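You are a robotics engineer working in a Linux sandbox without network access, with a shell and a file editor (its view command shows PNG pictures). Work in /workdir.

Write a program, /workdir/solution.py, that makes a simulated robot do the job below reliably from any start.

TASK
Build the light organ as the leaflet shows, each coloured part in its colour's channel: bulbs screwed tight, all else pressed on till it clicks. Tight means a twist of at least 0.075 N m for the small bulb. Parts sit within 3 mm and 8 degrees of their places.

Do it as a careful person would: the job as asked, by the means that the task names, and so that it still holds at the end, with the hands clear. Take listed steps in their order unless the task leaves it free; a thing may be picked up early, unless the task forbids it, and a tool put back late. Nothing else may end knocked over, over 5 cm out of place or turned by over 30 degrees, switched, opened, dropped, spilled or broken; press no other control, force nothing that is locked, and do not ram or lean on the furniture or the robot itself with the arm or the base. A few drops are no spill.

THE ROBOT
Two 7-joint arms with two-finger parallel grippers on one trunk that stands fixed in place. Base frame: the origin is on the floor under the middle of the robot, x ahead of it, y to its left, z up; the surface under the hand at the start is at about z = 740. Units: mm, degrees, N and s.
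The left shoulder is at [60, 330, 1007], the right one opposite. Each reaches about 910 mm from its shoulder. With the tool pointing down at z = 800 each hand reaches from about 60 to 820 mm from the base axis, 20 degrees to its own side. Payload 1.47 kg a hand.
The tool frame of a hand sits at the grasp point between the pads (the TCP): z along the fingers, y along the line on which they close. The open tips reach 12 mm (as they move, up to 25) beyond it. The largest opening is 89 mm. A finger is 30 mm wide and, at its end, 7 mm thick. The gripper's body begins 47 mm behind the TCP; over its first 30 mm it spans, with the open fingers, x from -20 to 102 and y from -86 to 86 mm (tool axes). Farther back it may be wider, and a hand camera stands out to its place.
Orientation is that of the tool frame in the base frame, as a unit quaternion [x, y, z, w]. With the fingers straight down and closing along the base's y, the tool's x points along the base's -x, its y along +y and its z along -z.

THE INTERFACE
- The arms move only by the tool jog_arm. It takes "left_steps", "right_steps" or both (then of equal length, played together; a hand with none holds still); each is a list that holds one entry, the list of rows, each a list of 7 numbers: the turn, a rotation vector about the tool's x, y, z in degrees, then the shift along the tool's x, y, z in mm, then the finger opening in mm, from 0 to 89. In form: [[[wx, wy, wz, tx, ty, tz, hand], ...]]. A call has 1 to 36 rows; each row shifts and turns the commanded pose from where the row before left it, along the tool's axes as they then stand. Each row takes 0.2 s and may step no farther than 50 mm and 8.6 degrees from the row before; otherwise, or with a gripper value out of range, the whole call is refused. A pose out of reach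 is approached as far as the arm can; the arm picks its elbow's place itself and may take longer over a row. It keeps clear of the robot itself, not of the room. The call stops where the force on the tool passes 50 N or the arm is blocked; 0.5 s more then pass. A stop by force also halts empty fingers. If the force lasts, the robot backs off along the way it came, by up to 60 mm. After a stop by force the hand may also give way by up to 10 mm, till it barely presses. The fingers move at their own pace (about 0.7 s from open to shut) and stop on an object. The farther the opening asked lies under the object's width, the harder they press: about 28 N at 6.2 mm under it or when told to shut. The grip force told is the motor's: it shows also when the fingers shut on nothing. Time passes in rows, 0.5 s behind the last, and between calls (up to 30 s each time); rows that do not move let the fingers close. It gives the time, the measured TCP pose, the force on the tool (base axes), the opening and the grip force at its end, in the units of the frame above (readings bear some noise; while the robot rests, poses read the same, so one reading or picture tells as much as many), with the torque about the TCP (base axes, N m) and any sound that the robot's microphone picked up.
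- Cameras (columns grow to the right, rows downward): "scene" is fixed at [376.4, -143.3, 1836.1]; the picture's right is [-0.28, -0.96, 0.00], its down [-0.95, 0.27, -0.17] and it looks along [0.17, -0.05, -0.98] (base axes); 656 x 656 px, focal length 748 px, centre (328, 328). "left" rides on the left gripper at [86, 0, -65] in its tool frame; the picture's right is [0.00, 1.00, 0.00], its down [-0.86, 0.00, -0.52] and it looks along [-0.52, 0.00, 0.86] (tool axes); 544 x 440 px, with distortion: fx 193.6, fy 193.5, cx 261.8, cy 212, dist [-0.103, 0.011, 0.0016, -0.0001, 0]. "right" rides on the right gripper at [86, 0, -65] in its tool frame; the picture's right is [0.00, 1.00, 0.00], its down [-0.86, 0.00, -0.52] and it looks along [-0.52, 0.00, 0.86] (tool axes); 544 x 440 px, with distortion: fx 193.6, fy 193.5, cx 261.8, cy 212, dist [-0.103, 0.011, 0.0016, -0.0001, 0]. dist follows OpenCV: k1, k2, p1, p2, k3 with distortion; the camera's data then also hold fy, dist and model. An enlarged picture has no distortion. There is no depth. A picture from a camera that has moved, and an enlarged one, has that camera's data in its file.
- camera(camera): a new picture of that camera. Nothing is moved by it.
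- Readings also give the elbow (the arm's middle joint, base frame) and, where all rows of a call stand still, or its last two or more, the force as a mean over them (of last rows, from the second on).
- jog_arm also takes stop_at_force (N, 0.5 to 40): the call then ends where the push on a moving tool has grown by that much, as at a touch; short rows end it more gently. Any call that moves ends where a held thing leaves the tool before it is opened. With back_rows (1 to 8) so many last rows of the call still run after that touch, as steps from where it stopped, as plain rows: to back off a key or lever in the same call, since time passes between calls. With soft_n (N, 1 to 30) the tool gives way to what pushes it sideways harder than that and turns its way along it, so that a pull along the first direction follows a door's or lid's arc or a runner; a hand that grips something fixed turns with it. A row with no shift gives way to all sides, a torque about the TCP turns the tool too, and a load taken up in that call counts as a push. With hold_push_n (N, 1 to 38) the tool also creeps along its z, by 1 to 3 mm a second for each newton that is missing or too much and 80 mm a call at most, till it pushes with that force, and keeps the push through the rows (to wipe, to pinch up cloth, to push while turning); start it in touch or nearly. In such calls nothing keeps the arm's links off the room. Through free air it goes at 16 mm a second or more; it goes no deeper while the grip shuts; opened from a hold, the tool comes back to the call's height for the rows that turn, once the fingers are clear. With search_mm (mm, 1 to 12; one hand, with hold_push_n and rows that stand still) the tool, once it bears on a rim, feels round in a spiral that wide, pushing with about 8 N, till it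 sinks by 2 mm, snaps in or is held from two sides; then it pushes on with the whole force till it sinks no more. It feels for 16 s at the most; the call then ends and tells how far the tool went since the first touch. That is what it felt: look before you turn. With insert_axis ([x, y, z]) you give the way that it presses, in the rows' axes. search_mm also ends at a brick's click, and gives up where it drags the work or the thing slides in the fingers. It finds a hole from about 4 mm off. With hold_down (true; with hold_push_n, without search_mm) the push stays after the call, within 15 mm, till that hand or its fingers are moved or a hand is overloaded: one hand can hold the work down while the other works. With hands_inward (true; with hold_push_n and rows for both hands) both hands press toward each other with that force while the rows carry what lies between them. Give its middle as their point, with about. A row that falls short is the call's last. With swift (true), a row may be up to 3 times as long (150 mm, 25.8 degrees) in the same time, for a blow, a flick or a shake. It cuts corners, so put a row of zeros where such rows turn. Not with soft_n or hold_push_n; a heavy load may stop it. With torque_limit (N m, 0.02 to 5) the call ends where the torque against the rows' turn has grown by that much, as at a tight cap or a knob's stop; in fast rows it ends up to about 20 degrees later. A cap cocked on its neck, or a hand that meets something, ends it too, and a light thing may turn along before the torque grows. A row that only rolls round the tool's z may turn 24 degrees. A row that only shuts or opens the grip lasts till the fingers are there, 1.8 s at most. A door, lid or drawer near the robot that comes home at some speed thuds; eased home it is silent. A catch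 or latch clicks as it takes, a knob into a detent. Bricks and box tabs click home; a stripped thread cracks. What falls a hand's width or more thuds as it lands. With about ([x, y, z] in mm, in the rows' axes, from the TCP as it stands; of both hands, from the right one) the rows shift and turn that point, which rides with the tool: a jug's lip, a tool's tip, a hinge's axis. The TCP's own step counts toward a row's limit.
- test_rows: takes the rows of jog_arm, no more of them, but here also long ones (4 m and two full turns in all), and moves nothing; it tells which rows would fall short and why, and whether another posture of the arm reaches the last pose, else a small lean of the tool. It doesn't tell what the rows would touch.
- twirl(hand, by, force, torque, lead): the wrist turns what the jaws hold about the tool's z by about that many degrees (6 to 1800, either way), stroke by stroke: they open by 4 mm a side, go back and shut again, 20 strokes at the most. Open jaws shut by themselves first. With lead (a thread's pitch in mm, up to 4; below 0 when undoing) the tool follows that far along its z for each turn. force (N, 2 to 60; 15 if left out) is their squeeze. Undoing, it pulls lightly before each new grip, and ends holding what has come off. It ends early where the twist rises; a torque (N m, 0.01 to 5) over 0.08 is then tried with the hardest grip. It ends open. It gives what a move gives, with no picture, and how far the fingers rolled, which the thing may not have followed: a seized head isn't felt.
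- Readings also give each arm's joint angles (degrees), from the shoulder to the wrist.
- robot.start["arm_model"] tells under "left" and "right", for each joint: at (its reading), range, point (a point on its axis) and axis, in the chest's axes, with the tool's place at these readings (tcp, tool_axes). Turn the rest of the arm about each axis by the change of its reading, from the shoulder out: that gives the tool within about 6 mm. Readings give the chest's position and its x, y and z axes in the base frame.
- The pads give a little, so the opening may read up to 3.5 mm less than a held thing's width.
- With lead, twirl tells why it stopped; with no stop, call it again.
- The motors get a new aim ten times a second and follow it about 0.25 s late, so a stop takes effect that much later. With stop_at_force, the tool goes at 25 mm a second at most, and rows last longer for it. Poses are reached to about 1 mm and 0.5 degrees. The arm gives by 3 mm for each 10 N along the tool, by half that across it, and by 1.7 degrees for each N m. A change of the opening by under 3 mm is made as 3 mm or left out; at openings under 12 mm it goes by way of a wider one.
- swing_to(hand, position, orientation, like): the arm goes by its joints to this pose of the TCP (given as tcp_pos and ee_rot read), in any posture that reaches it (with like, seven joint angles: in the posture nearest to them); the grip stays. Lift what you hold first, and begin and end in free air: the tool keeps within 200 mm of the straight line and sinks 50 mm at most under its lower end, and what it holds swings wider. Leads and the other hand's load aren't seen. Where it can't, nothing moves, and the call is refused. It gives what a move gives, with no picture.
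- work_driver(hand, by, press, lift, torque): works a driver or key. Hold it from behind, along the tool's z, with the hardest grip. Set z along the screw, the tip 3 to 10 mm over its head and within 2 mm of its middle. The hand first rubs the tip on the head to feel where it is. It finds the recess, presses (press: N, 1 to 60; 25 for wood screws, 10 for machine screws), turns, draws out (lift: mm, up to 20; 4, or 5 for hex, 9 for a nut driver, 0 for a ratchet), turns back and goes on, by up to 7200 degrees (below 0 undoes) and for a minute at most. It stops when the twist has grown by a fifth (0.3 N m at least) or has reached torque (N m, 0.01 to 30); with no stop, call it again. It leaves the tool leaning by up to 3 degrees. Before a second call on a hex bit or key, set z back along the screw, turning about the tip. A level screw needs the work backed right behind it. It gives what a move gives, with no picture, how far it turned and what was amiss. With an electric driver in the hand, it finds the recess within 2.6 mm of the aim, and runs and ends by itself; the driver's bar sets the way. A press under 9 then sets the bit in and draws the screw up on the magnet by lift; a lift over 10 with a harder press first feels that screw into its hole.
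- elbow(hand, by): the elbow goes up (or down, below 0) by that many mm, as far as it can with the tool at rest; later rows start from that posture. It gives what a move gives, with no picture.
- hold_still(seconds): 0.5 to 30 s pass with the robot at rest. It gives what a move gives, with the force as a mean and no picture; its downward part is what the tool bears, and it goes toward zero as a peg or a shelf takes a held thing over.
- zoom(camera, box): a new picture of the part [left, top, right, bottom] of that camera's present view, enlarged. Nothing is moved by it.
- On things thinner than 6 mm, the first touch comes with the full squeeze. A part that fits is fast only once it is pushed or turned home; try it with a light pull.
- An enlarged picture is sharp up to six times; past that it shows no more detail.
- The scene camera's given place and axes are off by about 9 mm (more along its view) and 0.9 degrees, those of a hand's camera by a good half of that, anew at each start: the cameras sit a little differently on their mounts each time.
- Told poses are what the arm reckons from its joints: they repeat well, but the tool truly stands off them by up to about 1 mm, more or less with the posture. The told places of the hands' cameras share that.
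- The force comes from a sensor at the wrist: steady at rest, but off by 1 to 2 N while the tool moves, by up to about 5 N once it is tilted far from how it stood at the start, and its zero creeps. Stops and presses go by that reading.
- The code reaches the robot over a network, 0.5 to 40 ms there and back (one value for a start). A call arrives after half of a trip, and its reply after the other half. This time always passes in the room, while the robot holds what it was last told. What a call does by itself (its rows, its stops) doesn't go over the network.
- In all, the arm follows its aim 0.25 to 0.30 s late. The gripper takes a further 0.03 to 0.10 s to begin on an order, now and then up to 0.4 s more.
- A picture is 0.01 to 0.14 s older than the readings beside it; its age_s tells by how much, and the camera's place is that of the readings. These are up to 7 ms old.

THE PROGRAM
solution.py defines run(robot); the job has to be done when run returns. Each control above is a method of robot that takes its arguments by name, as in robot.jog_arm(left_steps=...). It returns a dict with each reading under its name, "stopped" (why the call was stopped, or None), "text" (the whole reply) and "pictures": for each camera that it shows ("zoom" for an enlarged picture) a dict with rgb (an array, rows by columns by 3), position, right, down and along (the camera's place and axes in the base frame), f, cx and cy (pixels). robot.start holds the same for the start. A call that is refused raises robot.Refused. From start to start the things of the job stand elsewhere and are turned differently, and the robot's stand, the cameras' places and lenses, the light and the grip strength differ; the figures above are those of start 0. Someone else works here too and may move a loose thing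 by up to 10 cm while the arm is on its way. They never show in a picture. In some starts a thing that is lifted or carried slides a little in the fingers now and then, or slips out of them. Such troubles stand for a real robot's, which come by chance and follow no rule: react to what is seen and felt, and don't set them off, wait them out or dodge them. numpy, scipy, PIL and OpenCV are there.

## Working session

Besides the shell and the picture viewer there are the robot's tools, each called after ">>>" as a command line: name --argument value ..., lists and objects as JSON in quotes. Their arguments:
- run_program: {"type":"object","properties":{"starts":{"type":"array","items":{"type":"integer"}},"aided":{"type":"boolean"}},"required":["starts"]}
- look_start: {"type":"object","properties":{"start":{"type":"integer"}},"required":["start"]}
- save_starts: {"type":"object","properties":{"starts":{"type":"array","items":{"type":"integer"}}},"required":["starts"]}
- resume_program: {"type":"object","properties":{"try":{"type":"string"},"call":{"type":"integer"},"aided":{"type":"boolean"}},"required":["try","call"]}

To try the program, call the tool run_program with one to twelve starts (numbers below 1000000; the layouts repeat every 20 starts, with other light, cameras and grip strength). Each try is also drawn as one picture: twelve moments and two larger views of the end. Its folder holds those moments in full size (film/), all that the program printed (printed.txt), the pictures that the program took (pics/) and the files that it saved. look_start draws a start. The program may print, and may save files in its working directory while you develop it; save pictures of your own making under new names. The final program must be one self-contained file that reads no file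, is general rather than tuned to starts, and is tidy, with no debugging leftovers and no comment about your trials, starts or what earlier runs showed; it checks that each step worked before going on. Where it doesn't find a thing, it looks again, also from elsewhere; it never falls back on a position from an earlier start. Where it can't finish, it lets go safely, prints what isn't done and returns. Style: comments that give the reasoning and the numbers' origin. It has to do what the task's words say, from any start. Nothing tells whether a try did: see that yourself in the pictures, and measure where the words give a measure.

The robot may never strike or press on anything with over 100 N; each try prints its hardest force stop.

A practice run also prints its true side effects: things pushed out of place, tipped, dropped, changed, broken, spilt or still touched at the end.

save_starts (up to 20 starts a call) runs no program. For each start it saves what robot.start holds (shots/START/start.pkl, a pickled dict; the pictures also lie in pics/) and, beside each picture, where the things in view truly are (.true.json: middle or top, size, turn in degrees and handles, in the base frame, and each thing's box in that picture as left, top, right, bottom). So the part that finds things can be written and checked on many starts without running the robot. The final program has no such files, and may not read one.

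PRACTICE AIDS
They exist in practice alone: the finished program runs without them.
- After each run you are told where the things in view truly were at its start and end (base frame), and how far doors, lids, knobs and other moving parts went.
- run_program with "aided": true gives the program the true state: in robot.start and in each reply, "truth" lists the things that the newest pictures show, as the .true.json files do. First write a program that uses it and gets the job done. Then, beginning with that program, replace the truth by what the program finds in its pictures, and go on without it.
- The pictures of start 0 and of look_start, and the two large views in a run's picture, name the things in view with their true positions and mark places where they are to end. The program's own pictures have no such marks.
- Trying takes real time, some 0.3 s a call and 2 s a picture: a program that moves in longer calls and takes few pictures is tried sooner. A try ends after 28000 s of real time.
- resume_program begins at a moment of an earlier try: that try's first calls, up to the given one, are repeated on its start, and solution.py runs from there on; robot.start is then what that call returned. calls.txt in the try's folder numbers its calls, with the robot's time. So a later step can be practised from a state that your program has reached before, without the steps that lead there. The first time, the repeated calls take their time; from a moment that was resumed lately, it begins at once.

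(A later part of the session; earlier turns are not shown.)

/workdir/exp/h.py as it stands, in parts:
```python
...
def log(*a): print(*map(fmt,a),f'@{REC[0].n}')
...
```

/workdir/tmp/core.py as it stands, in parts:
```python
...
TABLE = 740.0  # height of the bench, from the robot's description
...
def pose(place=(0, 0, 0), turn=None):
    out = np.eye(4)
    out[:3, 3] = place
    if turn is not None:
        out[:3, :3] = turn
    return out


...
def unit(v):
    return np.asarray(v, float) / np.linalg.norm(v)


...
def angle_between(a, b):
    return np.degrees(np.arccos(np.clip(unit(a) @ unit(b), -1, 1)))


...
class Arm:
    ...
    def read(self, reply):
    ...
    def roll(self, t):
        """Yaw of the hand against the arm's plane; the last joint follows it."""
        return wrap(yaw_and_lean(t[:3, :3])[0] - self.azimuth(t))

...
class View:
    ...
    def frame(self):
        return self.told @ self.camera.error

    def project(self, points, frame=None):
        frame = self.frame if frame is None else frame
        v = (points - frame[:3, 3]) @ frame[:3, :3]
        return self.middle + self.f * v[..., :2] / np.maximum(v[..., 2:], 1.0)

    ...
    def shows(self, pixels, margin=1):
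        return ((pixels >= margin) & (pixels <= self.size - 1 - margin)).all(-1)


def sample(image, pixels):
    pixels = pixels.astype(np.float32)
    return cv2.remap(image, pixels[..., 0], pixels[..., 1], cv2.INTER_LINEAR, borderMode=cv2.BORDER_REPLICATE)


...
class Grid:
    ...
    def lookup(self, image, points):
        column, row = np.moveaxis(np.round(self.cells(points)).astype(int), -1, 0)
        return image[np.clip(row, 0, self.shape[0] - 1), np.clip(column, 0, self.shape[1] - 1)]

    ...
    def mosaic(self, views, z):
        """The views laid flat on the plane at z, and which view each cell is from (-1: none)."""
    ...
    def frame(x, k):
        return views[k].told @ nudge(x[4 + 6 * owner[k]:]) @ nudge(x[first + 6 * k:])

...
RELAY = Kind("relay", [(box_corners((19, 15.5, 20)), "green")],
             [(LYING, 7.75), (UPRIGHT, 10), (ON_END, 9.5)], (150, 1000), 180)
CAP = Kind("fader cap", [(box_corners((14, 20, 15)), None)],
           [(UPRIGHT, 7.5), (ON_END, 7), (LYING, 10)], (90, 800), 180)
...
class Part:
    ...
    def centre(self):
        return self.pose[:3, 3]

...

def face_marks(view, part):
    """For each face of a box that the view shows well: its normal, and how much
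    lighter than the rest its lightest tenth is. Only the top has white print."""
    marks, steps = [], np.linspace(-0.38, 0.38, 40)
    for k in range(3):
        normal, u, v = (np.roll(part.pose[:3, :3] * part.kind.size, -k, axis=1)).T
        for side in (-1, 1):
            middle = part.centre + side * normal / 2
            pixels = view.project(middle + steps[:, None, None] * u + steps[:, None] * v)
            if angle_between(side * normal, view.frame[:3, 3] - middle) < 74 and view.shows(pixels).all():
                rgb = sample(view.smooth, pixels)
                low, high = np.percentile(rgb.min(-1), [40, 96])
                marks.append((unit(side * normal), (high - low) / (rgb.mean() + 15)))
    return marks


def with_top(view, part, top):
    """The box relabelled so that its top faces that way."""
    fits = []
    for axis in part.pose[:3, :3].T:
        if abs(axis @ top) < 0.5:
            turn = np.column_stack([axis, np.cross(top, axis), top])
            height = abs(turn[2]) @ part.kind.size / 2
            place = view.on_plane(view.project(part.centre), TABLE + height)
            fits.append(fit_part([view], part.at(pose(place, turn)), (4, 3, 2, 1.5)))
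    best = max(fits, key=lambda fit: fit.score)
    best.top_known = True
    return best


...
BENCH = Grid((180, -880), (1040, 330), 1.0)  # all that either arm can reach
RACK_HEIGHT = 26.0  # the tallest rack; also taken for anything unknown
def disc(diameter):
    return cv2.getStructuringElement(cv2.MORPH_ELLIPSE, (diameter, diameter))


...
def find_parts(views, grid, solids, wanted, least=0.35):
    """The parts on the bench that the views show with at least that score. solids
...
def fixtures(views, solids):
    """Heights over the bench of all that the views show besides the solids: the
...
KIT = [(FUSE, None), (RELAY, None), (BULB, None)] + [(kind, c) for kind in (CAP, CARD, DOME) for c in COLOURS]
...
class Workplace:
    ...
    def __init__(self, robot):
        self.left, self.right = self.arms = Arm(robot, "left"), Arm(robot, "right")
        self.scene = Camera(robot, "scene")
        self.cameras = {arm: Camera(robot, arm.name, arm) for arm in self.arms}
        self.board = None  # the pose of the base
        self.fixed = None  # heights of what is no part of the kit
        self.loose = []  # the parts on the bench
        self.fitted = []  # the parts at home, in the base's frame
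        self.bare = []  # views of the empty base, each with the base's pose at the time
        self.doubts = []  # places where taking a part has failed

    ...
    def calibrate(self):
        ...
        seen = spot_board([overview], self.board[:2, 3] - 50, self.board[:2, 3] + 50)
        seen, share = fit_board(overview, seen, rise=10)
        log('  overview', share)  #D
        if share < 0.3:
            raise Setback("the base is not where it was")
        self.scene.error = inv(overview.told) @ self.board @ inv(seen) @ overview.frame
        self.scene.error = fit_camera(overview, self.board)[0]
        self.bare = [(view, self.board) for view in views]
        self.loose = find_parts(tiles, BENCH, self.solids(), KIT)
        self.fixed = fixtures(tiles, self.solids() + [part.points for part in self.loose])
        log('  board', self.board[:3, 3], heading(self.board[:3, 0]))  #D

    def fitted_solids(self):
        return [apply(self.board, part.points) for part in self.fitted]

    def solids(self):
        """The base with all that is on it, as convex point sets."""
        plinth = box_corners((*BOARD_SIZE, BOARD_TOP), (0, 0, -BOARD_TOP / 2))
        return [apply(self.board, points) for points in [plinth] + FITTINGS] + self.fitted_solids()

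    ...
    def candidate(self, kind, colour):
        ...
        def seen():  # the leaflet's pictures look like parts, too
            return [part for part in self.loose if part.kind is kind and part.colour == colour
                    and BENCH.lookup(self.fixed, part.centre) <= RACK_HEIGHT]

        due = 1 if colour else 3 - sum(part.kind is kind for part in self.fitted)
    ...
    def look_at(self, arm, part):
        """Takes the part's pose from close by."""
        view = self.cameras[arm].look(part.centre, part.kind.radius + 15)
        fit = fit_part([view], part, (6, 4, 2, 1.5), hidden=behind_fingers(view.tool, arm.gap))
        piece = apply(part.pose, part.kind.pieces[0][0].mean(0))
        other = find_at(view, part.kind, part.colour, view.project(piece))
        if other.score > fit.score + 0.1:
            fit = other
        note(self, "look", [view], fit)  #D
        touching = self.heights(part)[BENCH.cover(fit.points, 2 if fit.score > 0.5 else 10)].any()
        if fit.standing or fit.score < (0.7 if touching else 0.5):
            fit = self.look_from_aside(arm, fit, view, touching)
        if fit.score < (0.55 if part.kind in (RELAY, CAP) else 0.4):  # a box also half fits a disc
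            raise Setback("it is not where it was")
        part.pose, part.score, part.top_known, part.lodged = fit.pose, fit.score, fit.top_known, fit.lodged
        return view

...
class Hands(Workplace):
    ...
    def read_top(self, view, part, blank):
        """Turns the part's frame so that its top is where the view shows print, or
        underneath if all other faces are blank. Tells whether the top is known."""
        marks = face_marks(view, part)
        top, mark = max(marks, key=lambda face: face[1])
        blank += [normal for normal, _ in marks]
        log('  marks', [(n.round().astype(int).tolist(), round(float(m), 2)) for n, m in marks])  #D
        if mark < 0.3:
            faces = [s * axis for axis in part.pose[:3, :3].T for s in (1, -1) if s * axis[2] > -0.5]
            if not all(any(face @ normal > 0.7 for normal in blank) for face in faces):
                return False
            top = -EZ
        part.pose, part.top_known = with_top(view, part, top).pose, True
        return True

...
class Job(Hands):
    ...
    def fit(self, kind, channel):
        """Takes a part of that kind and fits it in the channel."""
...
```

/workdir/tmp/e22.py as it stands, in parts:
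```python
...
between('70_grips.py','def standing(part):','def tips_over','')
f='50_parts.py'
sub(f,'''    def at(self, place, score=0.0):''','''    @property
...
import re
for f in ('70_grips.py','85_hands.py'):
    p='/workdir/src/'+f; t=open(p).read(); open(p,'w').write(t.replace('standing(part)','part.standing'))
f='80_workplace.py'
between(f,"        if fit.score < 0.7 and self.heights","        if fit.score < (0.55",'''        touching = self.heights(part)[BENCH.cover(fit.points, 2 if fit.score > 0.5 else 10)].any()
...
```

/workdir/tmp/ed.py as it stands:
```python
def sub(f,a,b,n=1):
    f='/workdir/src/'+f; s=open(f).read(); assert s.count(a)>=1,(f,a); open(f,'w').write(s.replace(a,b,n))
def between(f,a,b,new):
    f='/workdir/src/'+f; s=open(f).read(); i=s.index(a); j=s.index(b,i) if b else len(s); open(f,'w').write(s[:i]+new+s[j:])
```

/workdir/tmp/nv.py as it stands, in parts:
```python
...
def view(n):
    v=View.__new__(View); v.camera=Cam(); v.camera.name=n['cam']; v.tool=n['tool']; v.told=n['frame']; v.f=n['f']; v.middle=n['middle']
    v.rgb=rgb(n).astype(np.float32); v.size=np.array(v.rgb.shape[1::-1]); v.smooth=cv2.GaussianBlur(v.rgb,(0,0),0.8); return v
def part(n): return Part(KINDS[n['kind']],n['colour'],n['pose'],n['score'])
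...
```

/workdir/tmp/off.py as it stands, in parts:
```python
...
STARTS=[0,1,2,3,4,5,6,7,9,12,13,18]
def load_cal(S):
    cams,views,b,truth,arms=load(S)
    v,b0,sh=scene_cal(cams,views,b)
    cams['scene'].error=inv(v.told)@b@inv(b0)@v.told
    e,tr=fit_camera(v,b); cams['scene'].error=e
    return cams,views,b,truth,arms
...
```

```bash
cd /workdir && cat src/90_job.py; cat exp/h.py exp/full.py exp/drop.py; cat build.py
```

```text
# --------------------------------------------------------------------------
# Fitting the parts
# --------------------------------------------------------------------------

class Seat:
    """Where a kind of part goes, in the frame of the middle channel. The heights
    are those of the part's middle, felt with the arm: at home, in the seat's
    mouth before the click, and on the rim when it has missed by a little."""

    def __init__(self, x, y, home, mouth, rim):
        self.x, self.y, self.home, self.mouth, self.rim = x, y, home, mouth, rim


# In the order of the leaflet's steps.
SEATS = {FUSE: Seat(0, -24, 11.0, 15.8, 18.4), RELAY: Seat(-16, -56, 10.2, 11.8, 17.5),
         CAP: Seat(19, -54, 17.7, 19.3, 27.5), BULB: Seat(0, 48, 29.5, 36.3, 46.5),
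         CARD: Seat(0, 5, 24.1, 30.0, 35.0), DOME: Seat(0, 48, 33.6, 34.2, 38.4)}

HELD_PUSH = 20.0  # parts begin to slide in the fingers at 25 N
FULL_PUSH = 48.0  # push fits take up to 45 N, and a move stops at 50 N
TIGHT = 0.1  # N m; a third more than the task asks, for what the wrist feels besides
TRIES = 6  # for each part
THREAD = 2.7  # a bulb sinks by this much in a turn


class Job(Hands):
    def __init__(self, robot):
        super().__init__(robot)
        self.misses = []  # for each part so far: what its aim hangs on, and by how much it was off
        self.done = []  # pairs of a kind and a channel
        # The last two arise where a picture holds nothing that can be fitted.
        self.troubles = (Setback, robot.Refused, ValueError, cv2.error)

    def seat(self, kind, channel):
        seat = SEATS[kind]
        return self.board @ pose([seat.x + (channel - 1) * PITCH, seat.y, seat.home])

    def aim_terms(self, tool):
        """The aim is off by a millimetre or two: partly along the tool's x, from
        the gauging of the load, and partly along the bench, from the arm's sag."""
        return np.column_stack([tool[:2, 0] * (self.right.load.kind is not FUSE), np.eye(2)])

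    def note_miss(self, channel):
        """The seat has drawn the load into place, which shows the error of the aim."""
        right = self.right
        miss = apply(right.pose, right.load.centre) - self.seat(right.load.kind, channel)[:3, 3]
        self.misses.append(np.column_stack([self.aim_terms(right.pose), np.clip(miss[:2], -3, 3)]))

    def tool_at(self, channel, height):
        """The right hand's pose with its load's middle at that height over the seat."""
        right, load = self.right, self.right.load
        place = at_height(self.seat(load.kind, channel), self.board[2, 3] + height)
        turns = np.array([0.0, 180.0])
        if load.kind in (BULB, DOME):  # round; the fingers go between the neighbours
            turns += heading(self.board[:3, 0]) - heading((place @ inv(load.pose))[:3, 1])
        tool = min((place @ pose(turn=rot(turn * EZ)) @ inv(load.pose) for turn in turns),
                   key=lambda tool: abs(right.roll(tool)))
        rows = np.vstack([np.eye(3, 4) * 0.7] + self.misses)  # the first three keep the estimate modest
        error = np.linalg.lstsq(rows[:, :3], rows[:, 3], rcond=None)[0]
        return shifted(tool, np.r_[self.aim_terms(tool) @ error, 0])

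    def load_height(self):
        return apply(self.right.pose, self.right.load.centre)[2] - self.board[2, 3]

    def approach(self, channel):
        """Brings the load to just over its seat, looking at the base on the way."""
        right, kind = self.right, self.right.load.kind
        self.make_way(right)
        self.travel(right, self.tool_at(channel, SEATS[kind].rim + 60))
        if not self.look_at_board(self.seat(kind, channel)[:3, 3]):
            self.travel(right, self.tool_at(1, 180))
            self.find_board()
        if right.miss(self.tool_at(channel, SEATS[kind].rim + 60)) > 5:
            self.travel(right, self.tool_at(channel, SEATS[kind].rim + 60))
        if right.feel(self.tool_at(channel, SEATS[kind].rim + 15), 5):
            raise Setback("it met something over its seat")
        right.move(right.told)
        self.look_at_board(self.seat(kind, channel)[:3, 3])

    def touch_down(self, channel, aside=0.0):
        """Lowers the load onto its seat and presses lightly. Tells whether it is in the mouth."""
        right, seat = self.right, SEATS[self.right.load.kind]
        right.move(shifted(self.tool_at(channel, seat.rim + 4 + 4 * (right.load.kind is BULB)), aside), within=0.7)
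        right.tare()
        where(self, 'over', channel)  #D
        right.feel(at_height(right.told, self.tool_at(channel, seat.mouth - 2.5)[2, 3]), 3, 2)
        right.push(7, self.tool_at(channel, seat.home)[2, 3])
        where(self, 'light', channel)  #D
        return self.in_mouth()

    def pressed_end(self):
        """How far from the load's middle, along the base, the push on it acts."""
        right = self.right
        return (right.pressure_point(self.board[2, 3] + 12) - apply(right.pose, right.load.centre)) @ self.board[:3, 0]

    def in_mouth(self):
        seat = SEATS[self.right.load.kind]
        limit = min((seat.mouth + seat.rim) / 2, seat.mouth + 3)
        if self.right.load.kind is FUSE:  # the two heights lie close; on an end plate, that end bears the push
            limit += 0.5 if abs(self.pressed_end()) < 8 else -0.5
        return self.right.clicked or self.load_height() < limit

    def enter(self, channel):
        """Sets the load into the mouth of its seat; tells whether it went in."""
        right = self.right
        right.clicked = False
        if self.touch_down(channel):
            return True
        if right.load.kind is not FUSE:
            right.ease()
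            right.jog([right.told] * 3, hold_push_n=10, search_mm=3.5)
            right.jog([right.told] * 3)
            where(self, 'search', channel)  #D
            return self.in_mouth()
        # The clips lead a fuse in sideways, but it can land on an end plate. The
        # push then acts at that end, and it is set down again towards the other.
        along, aside = self.board[:3, 0], 0.0
        for _ in range(6):
            log('   end', self.pressed_end())  #D
            aside -= 0.7 * np.sign(self.pressed_end())
            right.ease()
            right.retreat(4 * EZ)
            if self.touch_down(channel, aside * along):
                return True
        return False

    def insert(self, channel):
        """Gets the load into its seat's mouth. If it has slid in the fingers on
        the way there, or does not go in, it is measured anew."""
        right = self.right
        fuse = right.load.kind is FUSE  # held by its ends, it is hidden from the left camera
        for _ in range(1 if fuse else 3):
            before = right.load if fuse else self.gauge()
            self.approach(channel)
            now = self.look_at_load(right, right)
            # Pale parts are hard to make out against the base; a slide of theirs shows at the touch.
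            if min(now.score, before.score) < 0.6 or np.linalg.norm(now.centre - before.centre) < 2.5:
                if self.enter(channel):
                    return
                right.ease()
                right.retreat(40 * EZ)
            log('  AGAIN')  #D
        raise Setback("it does not go into its seat")

    def let_go(self, channel):
        """Opens the fingers round the load in its seat. Gives the grip that held it."""
        right = self.right
        right.ease()
        where(self, f'held {right.clicked}', channel)  #D
        self.note_miss(channel)
        grip, right.load = Grip(right.pose, right.gap, 4), None
        right.fingers(grip.opening)
        return grip

    def press(self, part, force):
        """Presses on the part's top with the shut fingertips. Tells how far it then is from home."""
        right = self.right
        yaw = yaw_and_lean(right.told[:3, :3])[0]
        top = pose(np.r_[part.centre[:2], part.points[:, 2].max() + tip_reach(0)], tool_turn(yaw))
        right.fingers(0)
        right.move(shifted(top, 16 * EZ))
        right.tare()
        right.feel(shifted(top, -4 * EZ), 2, 2)
        before = right.pose[2, 3] - top[2, 3]  #D
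        got = 0  #D
        if force and not right.clicked:
            got = right.push(force, top[2, 3] - 3)
            if not right.clicked and got > force - 3:
                right.bear(force + 8)
        height = right.pose[2, 3] - top[2, 3]
        log('   press', before, '->', height, 'at', got, right.clicked)  #D
        right.ease()
        right.retreat(40 * EZ)
        return height

    def screw_in(self, part):
        """Turns the bulb that stands in its socket till it is tight. Tells whether it is."""
        right, tight = self.right, False
        for _ in range(4):
            reply = right.twirl(by=1800, force=20, torque=TIGHT, lead=THREAD)
            log('   twirl', reply.get("fingers rolled"), reply["stopped"], reply.get("heard"))  #D
            tight = "twist" in str(reply["stopped"])
            if tight:
                break
        right.retreat(45 * EZ)
        return abs(self.press(part, 0)) < 3 and tight

    def press_home(self, part):
        """Tells whether the part has clicked and stands at its proper height."""
        self.right.retreat(45 * EZ)
        return abs(self.press(part, FULL_PUSH)) < 3 and self.right.clicked

    def take_back(self, load, grip):
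        """Takes a part that is not surely home by its top again and pulls lightly.
        If it is fast, it is left there; else it comes out in the fingers."""
        right = self.right
        right.move(shifted(grip.tool, 30 * EZ), opening=grip.opening + 4)
        if right.feel(grip.tool, 4):
            right.retreat(EZ)
        if load.kind is BULB:
            right.twirl(by=-1500, force=30, lead=-THREAD)
        right.tare()
        right.fingers(0)
        if not grip.holds(right.gap):
            raise Setback("it has fallen out of its seat")
        right.load = load
        for _ in range(5):  # the weakest push fit holds 5 N; the arm gives 1 mm for 3 N
            right.jog([shifted(right.told, 0.7 * EZ)] * 3)
            log('   pull', right.force - right.free_force)  #D
            if (right.force - right.free_force)[2] < -2.5:
                right.ease()
                right.load = None
                right.fingers(grip.opening)
                right.retreat(45 * EZ)
                return
        right.retreat(45 * EZ)
        raise Setback("it did not go home")

    def fit(self, kind, channel):
        """Takes a part of that kind and fits it in the channel."""
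        right = self.right
        part = self.candidate(kind, None if (kind, None) in KIT else COLOURS[channel])
        self.doubts.append(part.centre.copy())
        self.take(part)
        self.doubts.pop()
        self.insert(channel)
        load, part = right.load, right.load.at(self.seat(kind, channel))
        if kind not in (FUSE, BULB):
            right.push(HELD_PUSH, self.tool_at(channel, SEATS[kind].home - 2)[2, 3])
        grip = self.let_go(channel)
        if not (self.screw_in(part) if kind is BULB else self.press_home(part)):
            log('  NOT HOME')  #D
            self.take_back(load, grip)
        note(self, "done", [self.cameras[right].look(part.centre, kind.radius + 15)], part)  #D
        self.fitted.append(part.at(inv(self.board) @ part.pose))
        self.done.append((kind, channel))
        self.failed.clear()

    def clear_hands(self):
        """Draws both hands back from whatever they touch, and lays down what they hold."""
        for arm in self.arms:
            load, arm.load, arm.told = arm.load, None, arm.pose
            arm.jog([arm.told] * 4)  # fingers that have lost their load go on closing
            if arm.gap > 3:
                arm.load = load
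        for arm in self.arms[::-1]:
            if arm.load is None:
                arm.fingers(max(arm.opening, arm.gap + 8))
            arm.retreat(-50 * arm.told[:3, 2])
        for arm in self.arms:
            if arm.load is not None:
                self.lay_down(arm)
            if arm.told[2, 3] < WAITING[arm.name][2, 3]:
                self.travel(arm, WAITING[arm.name])

    def recover(self):
        """After a setback: hands clear and empty, and a fresh look at the bench."""
        for _ in range(4):
            try:
                self.clear_hands()
                self.survey()
                return
            except self.troubles as why:
                print(f"While clearing the hands: {why}")
                log(traceback.format_exc() * (not isinstance(why, Setback)))  #D
        raise Setback("the hands do not get clear")

    def missing(self, kinds):
        return [seat for seat in product(kinds, range(3)) if seat not in self.done]

    def build(self):
        """Works through the leaflet. A step is begun only when the one before is complete."""
        for _ in range(3):
            try:
                if self.fixed is None:
                    self.calibrate()
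            except self.troubles as why:
                print(f"While looking for the base: {why}")
                log(traceback.format_exc() * (not isinstance(why, Setback)))  #D
        if self.fixed is None:
            raise Setback("the base was not found")
        for kind in SEATS:
            for channel, _ in product(range(3), range(TRIES)):
                if (kind, channel) not in self.done:
                    checkpoint(self, f'{kind.name} {channel}')  #D
                    try:
                        self.fit(kind, channel)
                    except self.troubles as why:
                        print(f"The {kind.name} of the {COLOURS[channel]} channel: {why}")
                        log('  SETBACK', traceback.format_exc() * (not isinstance(why, Setback)))  #D
                        self.recover()
            if self.missing([kind]):
                raise Setback(f"not every {kind.name} could be fitted")

    def finish(self):
        """Leaves the hands empty and clear. A load that finds no free place is
        lowered till it touches, and let go there."""
        for arm in self.arms:
            if arm.load is not None:
                arm.told = arm.pose
                arm.feel(at_height(arm.told, TABLE), 4)
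                arm.fingers(arm.gap + 12)
                arm.retreat(-60 * arm.told[:3, 2])
        self.park()


def run(robot):
    job = Job(robot)
    for step in (job.build, job.finish):
        try:
            step()
        except job.troubles as why:
            print(f"Stopped: {why}")
    missing = [f"the {kind.name} of the {COLOURS[channel]} channel" for kind, channel in job.missing(SEATS)]
    print("Not done: " + ", ".join(missing) if missing else "The light organ is built.")
import pickle,time,sys,traceback,re,zlib,io,os
class Rec:
    def __init__(s,robot): s.r=robot; s.start=robot.start; s.Refused=robot.Refused; s.n=0; s.truth=None; s.t=0; s.seen={}
    def __getattr__(s,n):
        def f(**k):
            r=getattr(s.r,n)(**k); s.n+=1; s.t=r.get('time',s.t)
            if 'truth' in r:
                s.truth=r['truth']
                for t in (s.truth['things'] if isinstance(s.truth,dict) else s.truth): s.seen[(t['name'],tuple(t['centre']))]=t
            st=r.get('stopped')
            if st and not any(x in st for x in ('as much as was asked','it sank and','twist at the wrist')): print(f"  [{s.n} {n} t={s.t}]",st[:200])
            if r.get('heard') and 'snap' not in str(r['heard']): print(f"  [{s.n} heard]",r['heard'])
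            return r
        return f
NOTES=[]; REC=[None]
def fmt(x):
    if isinstance(x,(float,np.floating)): return f'{x:.2f}'.rstrip('0').rstrip('.')
    if isinstance(x,np.ndarray): return '['+' '.join(f'{v:.1f}' for v in x.ravel())+']'
    return str(x)
def log(*a): print(*map(fmt,a),f'@{REC[0].n}')
def dev_draw(v,part,n=300,r=None):
    p=v.project(part.centre); k=(r or part.kind.radius*1.2+12)/v.mm_per_pixel(part.centre)
    u=np.linspace(-k,k,n); P=np.stack(np.meshgrid(u,u),-1)+p
    im=cv2.remap(v.rgb,P[...,0].astype(np.float32),P[...,1].astype(np.float32),cv2.INTER_CUBIC)*1.2
    for pts,_ in part.kind.pieces:
        pl,px,nn=outline(v,apply(part.pose,pts),part.kind.radius/8)
        for q in (px-p+k)/(2*k)*(n-1): cv2.circle(im,(int(round(q[0])),int(round(q[1]))),1,(255,0,255),-1)
    return im
def note(self,tag,views,part,r=None):
    for v in views:
        im=dev_draw(v,part,r=r); cv2.putText(im,f"{REC[0].n} {tag} {v.camera.name[0]} {part.score:.2f}",(2,14),0,0.5,(255,255,255))
        cv2.imwrite(f'n{REC[0].n:04d}.jpg',np.clip(im,0,255).astype(np.uint8)[...,::-1])
        NOTES.append(dict(tag=tag,n=REC[0].n,score=part.score,cam=v.camera.name,rgb=cv2.imencode('.jpg',np.clip(v.rgb,0,255).astype(np.uint8),[cv2.IMWRITE_JPEG_QUALITY,97,cv2.IMWRITE_JPEG_SAMPLING_FACTOR,0x111111])[1],frame=v.frame,f=v.f,middle=v.middle,tool=v.tool,kind=part.kind.name,colour=part.colour,pose=part.pose,
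            tools={a.name:(a.pose,a.gap) for a in self.arms},board=self.board,truth=REC[0].truth))
def where(self,tag,ch):
    R=self.right; p=inv(self.seat(R.load.kind,ch))@R.pose@R.load.pose
    log('  ',tag,p[:2,3],self.load_height(),R.force-R.free_force)
class Pk(pickle.Pickler):
    def persistent_id(s,o):
        if isinstance(o,Kind): return ('K',o.name)
        if isinstance(o,Rec): return ('R',)
        if isinstance(o,type) and globals().get(o.__name__) is o and o.__name__!='Rotation': return ('C',o.__name__)
class Up(pickle.Unpickler):
    def find_class(s,m,n):
        return getattr(REC[0],'Refused',RuntimeError) if n.endswith('Refused') else super().find_class(m,n)
    def persistent_load(s,p):
        return {k.name:k for k in SEATS}[p[1]] if p[0]=='K' else REC[0] if p[0]=='R' else globals()[p[1]]
def checkpoint(self,tag):
    log(tag,f't={REC[0].t}'); b=io.BytesIO(); Pk(b).dump(self); open(f'state{REC[0].n}.z','wb').write(zlib.compress(b.getvalue(),1))
def harness(robot,body,state=None):
    out=sys.stdout; sys.stdout=open('log.txt','w',1); np.set_printoptions(suppress=True,precision=2,linewidth=200)
    REC[0]=Rec(robot)
    try:
        if state:
            job=Up(io.BytesIO(zlib.decompress(open(state,'rb').read()))).load(); REC[0].n=int(re.findall(r'state(\d+)',state)[0])
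        else: job=Job(REC[0])
        body(job)
    except Exception: traceback.print_exc(file=sys.stdout)
    log('END',f't={REC[0].t}')
    pickle.dump(NOTES,open('notes.pkl','wb')); sys.stdout=out
plain_run=run
def run(robot):
    def body(job):
        for step in (job.build,job.finish):
            try: step()
            except job.troubles as why: print('Stopped',why); traceback.print_exc(file=sys.stdout)
        print('MISSING',[(k.name,c) for k,c in job.missing(SEATS)]); job.tiles()
    harness(robot,body)
rng=np.random.default_rng()
BUDGET={(k,c):(2 if k in (CAP,CARD) else 1 if c==1 else 0) for k in SEATS for c in range(3)}
_approach=Job.approach; _recover=Job.recover; LAST=[None]
def approach(self,channel):
    R=self.right; kind=R.load.kind
    if BUDGET[kind,channel]<=0: return _approach(self,channel)
    BUDGET[kind,channel]-=1
    mode=rng.choice(['seat','base','rack','meet'],p=[.3,.4,.2,.1]); rim=SEATS[kind].rim
    self.make_way(R); t=self.tool_at(channel,rim+60); seat=self.seat(kind,channel)[:3,3]
    if mode=='seat':
        self.travel(R,t); R.move(self.tool_at(channel,rim+rng.choice([15,15,35,60])))
    if mode=='base':
        p=apply(self.board,[rng.uniform(-110,110),rng.uniform(-80,80),0]); self.travel(R,shifted(t,(p-seat)*[1,1,0]+(45 if kind in (CARD,DOME) else 15)*EZ))
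    if mode=='rack':
        cells=np.argwhere((self.fixed>0)&(self.fixed<=RACK_HEIGHT)); P=BENCH.place(cells[:,::-1])
        P=P[(np.linalg.norm(P-self.board[:2,3],axis=1)<300)&(P[:,1]<60)&(P[:,0]<700)&(P[:,0]>330)&(P[:,1]>-560)]
        for _ in range(20):
            g=shifted(t,np.r_[P[rng.integers(len(P))]-seat[:2],0]) if len(P) else t
            if R.posture(g) is not None: self.travel(R,g); break
    c=apply(R.pose,R.load.centre); LAST[0]=kind
    R.load=None; R.fingers(R.gap+10); R.fingers(0)
    raise Setback(f'INJECTED {mode} at {c.round()} on board {apply(inv(self.board),c).round()}')
def recover(self):
    REC[0].seen={}; _recover(self)
    if LAST[0]:
        for t in REC[0].seen.values():
            b=apply(inv(self.board),t['centre'])
            if LAST[0].name in t['name'] and not any(p.kind is LAST[0] and np.linalg.norm(p.centre-b)<3 for p in self.fitted):
                log('  TRUE',t['name'],np.array(t['centre']),'board',b,'tilt',t.get('tilt'),'yaw',t['yaw'])
Job.approach=approach; Job.recover=recover
def run(robot):
    def body(job):
        Job.missing=lambda self,kinds: []
        for step in (job.build,job.finish):
            try: step()
            except job.troubles as why: print('Stopped',why); traceback.print_exc(file=sys.stdout)
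        print('MISSING',[(k.name,c) for k in SEATS for c in range(3) if (k,c) not in job.done]); job.tiles()
    harness(robot,body)
import sys,glob
src=''.join(open(f).read() for f in sorted(glob.glob('/workdir/src/*.py')))
open('/workdir/tmp/core.py','w').write(src)
if sys.argv[1:]==['final']:
    src=''.join(l for l in src.splitlines(True) if not l.rstrip().endswith('#D'))
else:
    for x in sys.argv[1:]: src+='\n\n'+open(x).read()
open('/workdir/solution.py','w').write(src.rstrip()+'\n')
compile(src,'solution.py','exec')
```

```bash
cd /workdir && cat tmp/mk.py tmp/ed.py tmp/st.py tmp/nn.py tmp/sc.py tmp/t13.py; ls runs | tail -30; nproc; free -g; df -h . | tail -1
```

```text
exec(open('/workdir/tmp/st.py').read())
class Cam: error=np.eye(4); name='x'
def NV(n):
    v=View.__new__(View); v.camera=Cam; v.told=n['frame']; v.f=n['f']; v.middle=n['middle']; v.tool=n['tool']
    v.rgb=cv2.imdecode(n['rgb'],1).astype(np.float32); v.smooth=cv2.GaussianBlur(v.rgb,(0,0),0.8); v.size=np.array(v.rgb.shape[1::-1]); return v
K={k.name:k for k in SEATS}
if __name__=='__main__':
  R=[]
  steps=np.linspace(-.38,.38,40)
  for f in sorted(glob.glob('/workdir/runs/01[567]_start*/notes.pkl')):
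    for n in pickle.load(open(f,'rb')):
        if n['tag']!='look' or n['kind'] not in('relay','fader cap') or n['score']<0.55: continue
        view=NV(n); part=Part(K[n['kind']],n['colour'],n['pose'])
        for k in range(3):
            normal,u,v=(np.roll(part.pose[:3,:3]*part.kind.size,-k,axis=1)).T
            for side in (-1,1):
                middle=part.centre+side*normal/2
                px=view.project(middle+steps[:,None,None]*u+steps[:,None]*v)
                if angle_between(side*normal,view.frame[:3,3]-middle)<74 and view.shows(px).all():
                    rgb=sample(view.smooth,px); lo,hi=np.percentile(rgb.min(-1),[40,96])
                    g=np.pad(rgb.min(-1),12,'edge'); th=cv2.morphologyEx(g,cv2.MORPH_TOPHAT,np.ones((13,13)))[12:-12,12:-12]
                    R.append(((hi-lo)/(rgb.mean()+15),np.percentile(th,95)/(rgb.mean()+15),rgb,n['kind'],f.split('/')[3],n['n']))
  pickle.dump(R,open('/workdir/tmp/marks.pkl','wb'))
  b=[0,.05,.1,.15,.2,.25,.3,.35,.4,.45,.5,.6,.7,.8,1,3]
  print(np.histogram([r[0] for r in R],b)[0]); print(np.histogram([r[1] for r in R],b)[0])
  S=sorted([r for r in R if 0.17<r[1]<0.6 or 0.3<r[0]<0.5],key=lambda r:r[1]); S=S[::max(1,len(S)//64)][:72]
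  ims=[]
  for r in S:
    im=cv2.resize(np.clip(r[2]*1.3,0,255).astype(np.uint8),(90,90)); cv2.putText(im,f'{r[0]:.2f} {r[1]:.2f}',(1,12),0,.42,(255,0,255)); ims.append(im)
  ims+=[ims[0]*0]*(-len(ims)%12)
  cv2.imwrite('/workdir/tmp/a.png',np.vstack([np.hstack(ims[i:i+12]) for i in range(0,len(ims),12)])[...,::-1])
def sub(f,a,b,n=1):
    f='/workdir/src/'+f; s=open(f).read(); assert s.count(a)>=1,(f,a); open(f,'w').write(s.replace(a,b,n))
def between(f,a,b,new):
    f='/workdir/src/'+f; s=open(f).read(); i=s.index(a); j=s.index(b,i) if b else len(s); open(f,'w').write(s[:i]+new+s[j:])
import sys; sys.path.insert(0,'/workdir/tmp')
exec(open('/workdir/tmp/core.py').read()); exec(open('/workdir/exp/h.py').read())
np.set_printoptions(suppress=True,precision=2,linewidth=200)
class Dummy: n=0;t=0
REC[0]=Dummy()
def state(run,n): return Up(io.BytesIO(zlib.decompress(open(f'/workdir/runs/{run}/state{n}.z','rb').read()))).load()
def showmap(job,c,r=120,fn='/workdir/tmp/b.png'):
    h=job.heights(); col,row=BENCH.cells(np.array(c)).astype(int)
    im=np.clip(h*4,0,255).astype(np.uint8)[max(0,row-r):row+r,max(0,col-r):col+r][::-1,::-1]
    cv2.imwrite(fn,cv2.resize(im,None,fx=2,fy=2,interpolation=cv2.INTER_NEAREST))
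import json,glob
def picfile(run,call):
    z=[int(l.split()[0]) for l in open(f'/workdir/runs/{run}/calls.txt') if l.split() and l.split()[-1]=='zoom']
    fs=sorted(glob.glob(f'/workdir/runs/{run}/pics/*_zoom.png'),key=lambda f:int(f.split('/')[-1].split('_')[0]))
    return fs[z.index(call)]
def V(run,call,cam):
    f=picfile(run,call); d=json.load(open(f.replace('.png','.json'))); d['rgb']=cv2.imread(f)[...,::-1].copy()
    return View(d,cam,None if cam.arm is None else camera_frame(d)@inv(cam.mount))
def row(ims,fn='/workdir/tmp/a.png',w=600):
    ims=[cv2.resize(np.clip(im,0,255).astype(np.uint8),(w,int(w*im.shape[0]/im.shape[1])),interpolation=cv2.INTER_AREA) for im in ims]; h=max(i.shape[0] for i in ims)
    cv2.imwrite(fn,np.hstack([np.pad(i,((0,h-i.shape[0]),(0,0),(0,0))) for i in ims])[...,::-1])
# usage: nn.py RUN call call ... -> montage of notes
import sys,cv2,numpy as np,glob
a=sys.argv[1:]; ims=[]; run=None
for x in a:
    if 'start' in x: run=x; continue
    if '-' in x:
        lo,hi=map(int,x.split('-')); fs=[f for f in sorted(glob.glob(f'/workdir/runs/{run}/n*.jpg')) if lo<=int(f[-8:-4])<=hi]
    else: fs=[f'/workdir/runs/{run}/n{int(x):04d}.jpg']
    ims+=[cv2.imread(f) for f in fs]
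w=220; per=6; ims=[cv2.resize(i,(w,w),interpolation=cv2.INTER_AREA) for i in ims]
if len(ims)>per: ims+=[np.zeros((w,w,3),np.uint8)]*(-len(ims)%per)
cv2.imwrite('/workdir/tmp/a.png',np.vstack([np.hstack(ims[i:i+per]) for i in range(0,len(ims),per)]))
import pickle,glob,sys,collections,numpy as np
d=collections.defaultdict(list)
for f in glob.glob(f'runs/{sys.argv[1]}_start*/notes.pkl'):
    for n in pickle.load(open(f,'rb')):
        d[(n['tag'],n['kind'],n['cam'] if n['tag']=='load' else '')].append((round(float(n['score']),2),f.split('/')[1][4:],n['n']))
for k in sorted(d):
    v=sorted(d[k]); print(k,len(v),'median',v[len(v)//2][0],'low',[(a,b[5:],c) for a,b,c in v[:5]] if k[0]!='done' else '')
from off import *
import core,time
core.log=lambda *a:None
for S in STARTS:
    cams,views,b,truth,arms=load_cal(S)
    tiles=[v for t,v in views if t.startswith('tile')] or [v for t,v in views if v.camera.name=='scene' and t!='sboard']
    j=Job.__new__(Job); j.board=b; j.fitted=[]
    ps=find_parts(tiles,BENCH,j.solids(),KIT)
    out=[]
    for kind,col in KIT:
        c=sorted([p for p in ps if p.kind is kind and p.colour==col and p.centre[0]<900],key=lambda p:-p.score)[:1 if col else 3]
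        out+=[f'{p}({p.centre[0]:.0f},{p.centre[1]:.0f},{p.centre[2]:.0f}){p.score:.2f}' for p in c if p.standing or (kind in (BULB,DOME) and p.pose[2,2]>0.9)]
    print(S,out)
015_start0
015_start1
015_start10
015_start12
015_start13
015_start3
015_start4
015_start5
015_start6
015_start7
015_start8
015_start9
016_start10
016_start11
016_start12
016_start14
016_start15
016_start16
016_start17
016_start18
016_start19
016_start2
016_start6
016_start7
017_start0
017_start12
017_start18
017_start19
017_start2
017_start7
2
               total        used        free      shared  buff/cache   available
Mem:               3           0           3           0           0           3
Swap:              0           0           0
/dev/vda        252G   26G   57G  31% /
```

View /workdir/start0/pics/000_scene.png

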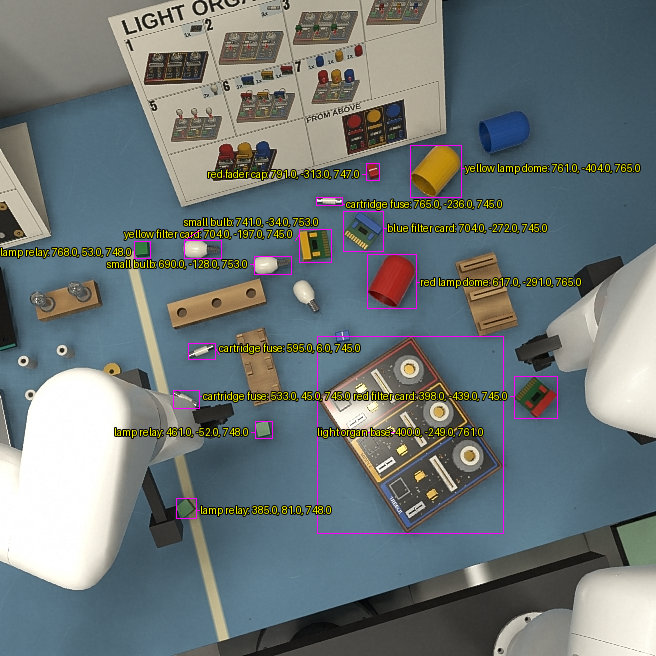

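```bash
cd /workdir && cp -r src tmp/src_v4 && cat > tmp/e1.py <<'EOF'
exec(open('/workdir/tmp/ed.py').read())
between('50_parts.py','def face_marks','def with_top','''def face_marks(view, part):
    """For each face of a box that the view shows well: its normal, and how much its
    thin light lines stand out. Only the top has white print; a shadow's edge on a
    blank face is broad and does not count."""
    marks, steps = [], np.linspace(-0.38, 0.38, 40)
    for k in range(3):
        normal, u, v = (np.roll(part.pose[:3, :3] * part.kind.size, -k, axis=1)).T
        for side in (-1, 1):
            middle = part.centre + side * normal / 2
            pixels = view.project(middle + steps[:, None, None] * u + steps[:, None] * v)
            if angle_between(side * normal, view.frame[:3, 3] - middle) < 74 and view.shows(pixels).all():
                rgb = sample(view.smooth, pixels)
                lines = cv2.morphologyEx(np.pad(rgb.min(-1), 12, "edge"), cv2.MORPH_TOPHAT, np.ones((13, 13)))
                marks.append((unit(side * normal), np.percentile(lines[12:-12, 12:-12], 95) / (rgb.mean() + 15)))
    return marks


''')
sub('85_hands.py','        if mark < 0.3:\n','        if mark < 0.235:  # blank faces come to 0.2 at most, print to 0.27 at least\n')
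sub('80_workplace.py','if fit.standing or fit.score < (0.7 if touching else 0.5):','if (fit.standing and fit.kind not in (RELAY, CAP)) or fit.score < (0.7 if touching else 0.5):')
sub('80_workplace.py','''        self.loose = find_parts(tiles, BENCH, self.solids(), KIT)
        self.fixed = fixtures(tiles, self.solids() + [part.points for part in self.loose])
''','''        self.take_stock(tiles)
''')
sub('80_workplace.py','''    def fitted_solids(self):''','''    def take_stock(self, tiles):
        """Counts the kit's parts and maps all else. Once all parts of a sort are
        counted, other small things that look like them are the neighbour's."""
        found, self.loose = find_parts(tiles, BENCH, self.solids(), KIT), []
        for kind, colour in KIT:
            alike = [part for part in found if part.kind is kind and part.colour == colour]
            alike.sort(key=lambda part: part.standing - part.score)
            due = 1 if colour else 3
            sure = sum(part.score > 0.5 and not part.standing for part in alike)
            if sure == due:
                self.counted.append((kind, colour))
            self.loose += alike[:due] if sure == due else alike
        log('  counted', len(self.counted), [(str(p), p.centre[:2].round().tolist(), round(p.score, 2)) for p in found if p not in self.loose or (p.kind, p.colour) not in self.counted])  #D
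        self.fixed = fixtures(tiles, self.solids() + [part.points for part in self.loose])
        _, patches, stats, _ = cv2.connectedComponentsWithStats((self.fixed > 0).astype(np.uint8))
        self.foreign = cv2.dilate((stats[patches, cv2.CC_STAT_AREA] < 2000).astype(np.uint8), disc(11))

    def fitted_solids(self):''')
sub('80_workplace.py','''        self.loose = []  # the parts on the bench
''','''        self.foreign = None  # the cells of the small things among that
        self.counted = []  # the sorts of parts of which all were seen at first
        self.loose = []  # the parts on the bench
''')
sub('80_workplace.py','''                    and BENCH.lookup(self.fixed, part.centre) <= RACK_HEIGHT]''','''                    and BENCH.lookup(self.fixed, part.centre) <= RACK_HEIGHT
                    and not ((kind, colour) in self.counted and BENCH.lookup(self.foreign, part.centre))]''')
EOF
python3 tmp/e1.py && python3 build.py exp/h.py exp/full.py && cat tmp/off.py | head -40 && cat > tmp/t14.py <<'EOF'
from off import *
import core,time
core.log=lambda *a:print('   ',*a)
ims=[]
for S in STARTS:
    cams,views,b,truth,arms=load_cal(S)
    tiles=[v for t,v in views if t.startswith('tile')] or [v for t,v in views if v.camera.name=='scene' and t!='sboard']
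    j=Job.__new__(Job); j.board=b; j.fitted=[]; j.counted=[]
    print(S); j.take_stock(tiles)
    rgb=BENCH.mosaic(tiles,TABLE+5)[0]
    rgb[j.foreign>0]=rgb[j.foreign>0]*0.5+[127,0,127]
    for p in j.loose:
        if BENCH.lookup(j.foreign,p.centre): print('   ON FOREIGN',p,p.centre)
    ims.append(cv2.resize(np.clip(rgb,0,255).astype(np.uint8)[::-1,::-1],None,fx=.4,fy=.4,interpolation=cv2.INTER_AREA))
cv2.imwrite('/workdir/tmp/a.png',np.vstack([np.hstack(ims[i:i+3]) for i in (0,3,6)])[...,::-1])
EOF
cd tmp && time python3 t14.py
```

```text
import sys,pickle,json,time
sys.path.insert(0,'/workdir/tmp')
from core import *
from PIL import Image
class FakeRobot:
    def __init__(s,start): s.start=start
def load(S,run='007'):
    st=pickle.load(open(f'/workdir/shots/{S%20}/start.pkl','rb'))
    r=FakeRobot(st); L,R=Arm(r,'left'),Arm(r,'right')
    cams={'scene':Camera(r,'scene'),'left':Camera(r,'left',L),'right':Camera(r,'right',R)}
    pics,b,el,er=pickle.load(open(f'/workdir/runs/{run}_start{S}/pics.pkl','rb'))
    cams['left'].error=el; cams['right'].error=er
    views=[(tag,View(p,cams[c],None if c=='scene' else camera_frame(p)@inv(cams[c].mount))) for tag,c,p in pics]
    truth={}
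    for c in ('scene','left','right'):
        for t in json.load(open(f'/workdir/shots/{S%20}/pics/000_{c}.true.json'))['things']: truth[(t['name'],tuple(t['centre']))]=t
    return cams,views,b,list(truth.values()),(L,R)
def save(rgb,name,flip=False):
    a=np.clip(rgb,0,255).astype(np.uint8)
    if flip: a=a[::-1,::-1]
    Image.fromarray(a).save('/workdir/tmp/'+name)
def scene_cal(cams,views,b):
    v=[v for t,v in views if t=='sboard'][0]
    b0,sh=fit_board(v,spot_board([v],b[:2,3]-40,b[:2,3]+40))
    return v,b0,sh
STARTS=[0,1,2,3,4,5,6,7,9,12,13,18]
def load_cal(S):
    cams,views,b,truth,arms=load(S)
    v,b0,sh=scene_cal(cams,views,b)
    cams['scene'].error=inv(v.told)@b@inv(b0)@v.told
    e,tr=fit_camera(v,b); cams['scene'].error=e
    return cams,views,b,truth,arms
def crop(views,c,r,n=160):
    best=None
    for v in views:
        p=v.project(np.array(c,float)); m=np.minimum(p,v.size-p).min()
        if best is None or m>best[0]: best=(m,v,p)
    m,v,p=best
    k=r/v.mm_per_pixel(np.array(c,float))
    u=np.linspace(-k,k,n); P=np.stack(np.meshgrid(u,u),-1)+p
0
      counted 12 [('yellow fader cap', [541.0, 193.0], np.float64(0.46)), ('relay', [187.0, -535.0], np.float64(0.4))]
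1
      counted 12 [('bulb', [837.0, 103.0], np.float64(0.42)), ('relay', [188.0, -634.0], np.float64(0.46)), ('fuse', [878.0, 83.0], np.float64(0.39)), ('fuse', [1045.0, -596.0], np.float64(0.37)), ('yellow fader cap', [600.0, 36.0], np.float64(0.39)), ('yellow fader cap', [540.0, 92.0], np.float64(0.37))]
2
      counted 12 [('yellow filter card', [534.0, 265.0], np.float64(0.37)), ('fuse', [1037.0, -363.0], np.float64(0.43)), ('yellow fader cap', [542.0, 137.0], np.float64(0.4))]
3
      counted 12 []
4
      counted 12 []
5
      counted 12 [('relay', [937.0, 317.0], np.float64(0.44)), ('fuse', [502.0, 327.0], np.float64(0.37))]
6
      counted 12 []
7
      counted 10 [('blue filter card', [406.0, -304.0], np.float64(0.92)), ('relay', [391.0, -35.0], np.float64(0.94)), ('relay', [459.0, -132.0], np.float64(0.92)), ('relay', [592.0, -15.0], np.float64(0.82)), ('relay', [416.0, -290.0], np.float64(0.72))]
9
      counted 11 [('fuse', [591.0, 48.0], np.float64(0.69)), ('fuse', [361.0, -86.0], np.float64(0.59)), ('fuse', [489.0, 117.0], np.float64(0.46)), ('bulb', [1020.0, -193.0], np.float64(0.35)), ('fuse', [1045.0, -144.0], np.float64(0.36))]
12
      counted 12 []
13
      counted 12 [('fuse', [1032.0, -428.0], np.float64(0.44)), ('bulb', [1029.0, -282.0], np.float64(0.36)), ('fuse', [1031.0, -394.0], np.float64(0.36)), ('fuse', [1035.0, -533.0], np.float64(0.36)), ('yellow fader cap', [542.0, 86.0], np.float64(0.37))]
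18
      counted 12 []
real	1m39.599s
user	1m42.090s
sys	0m1.370s
```

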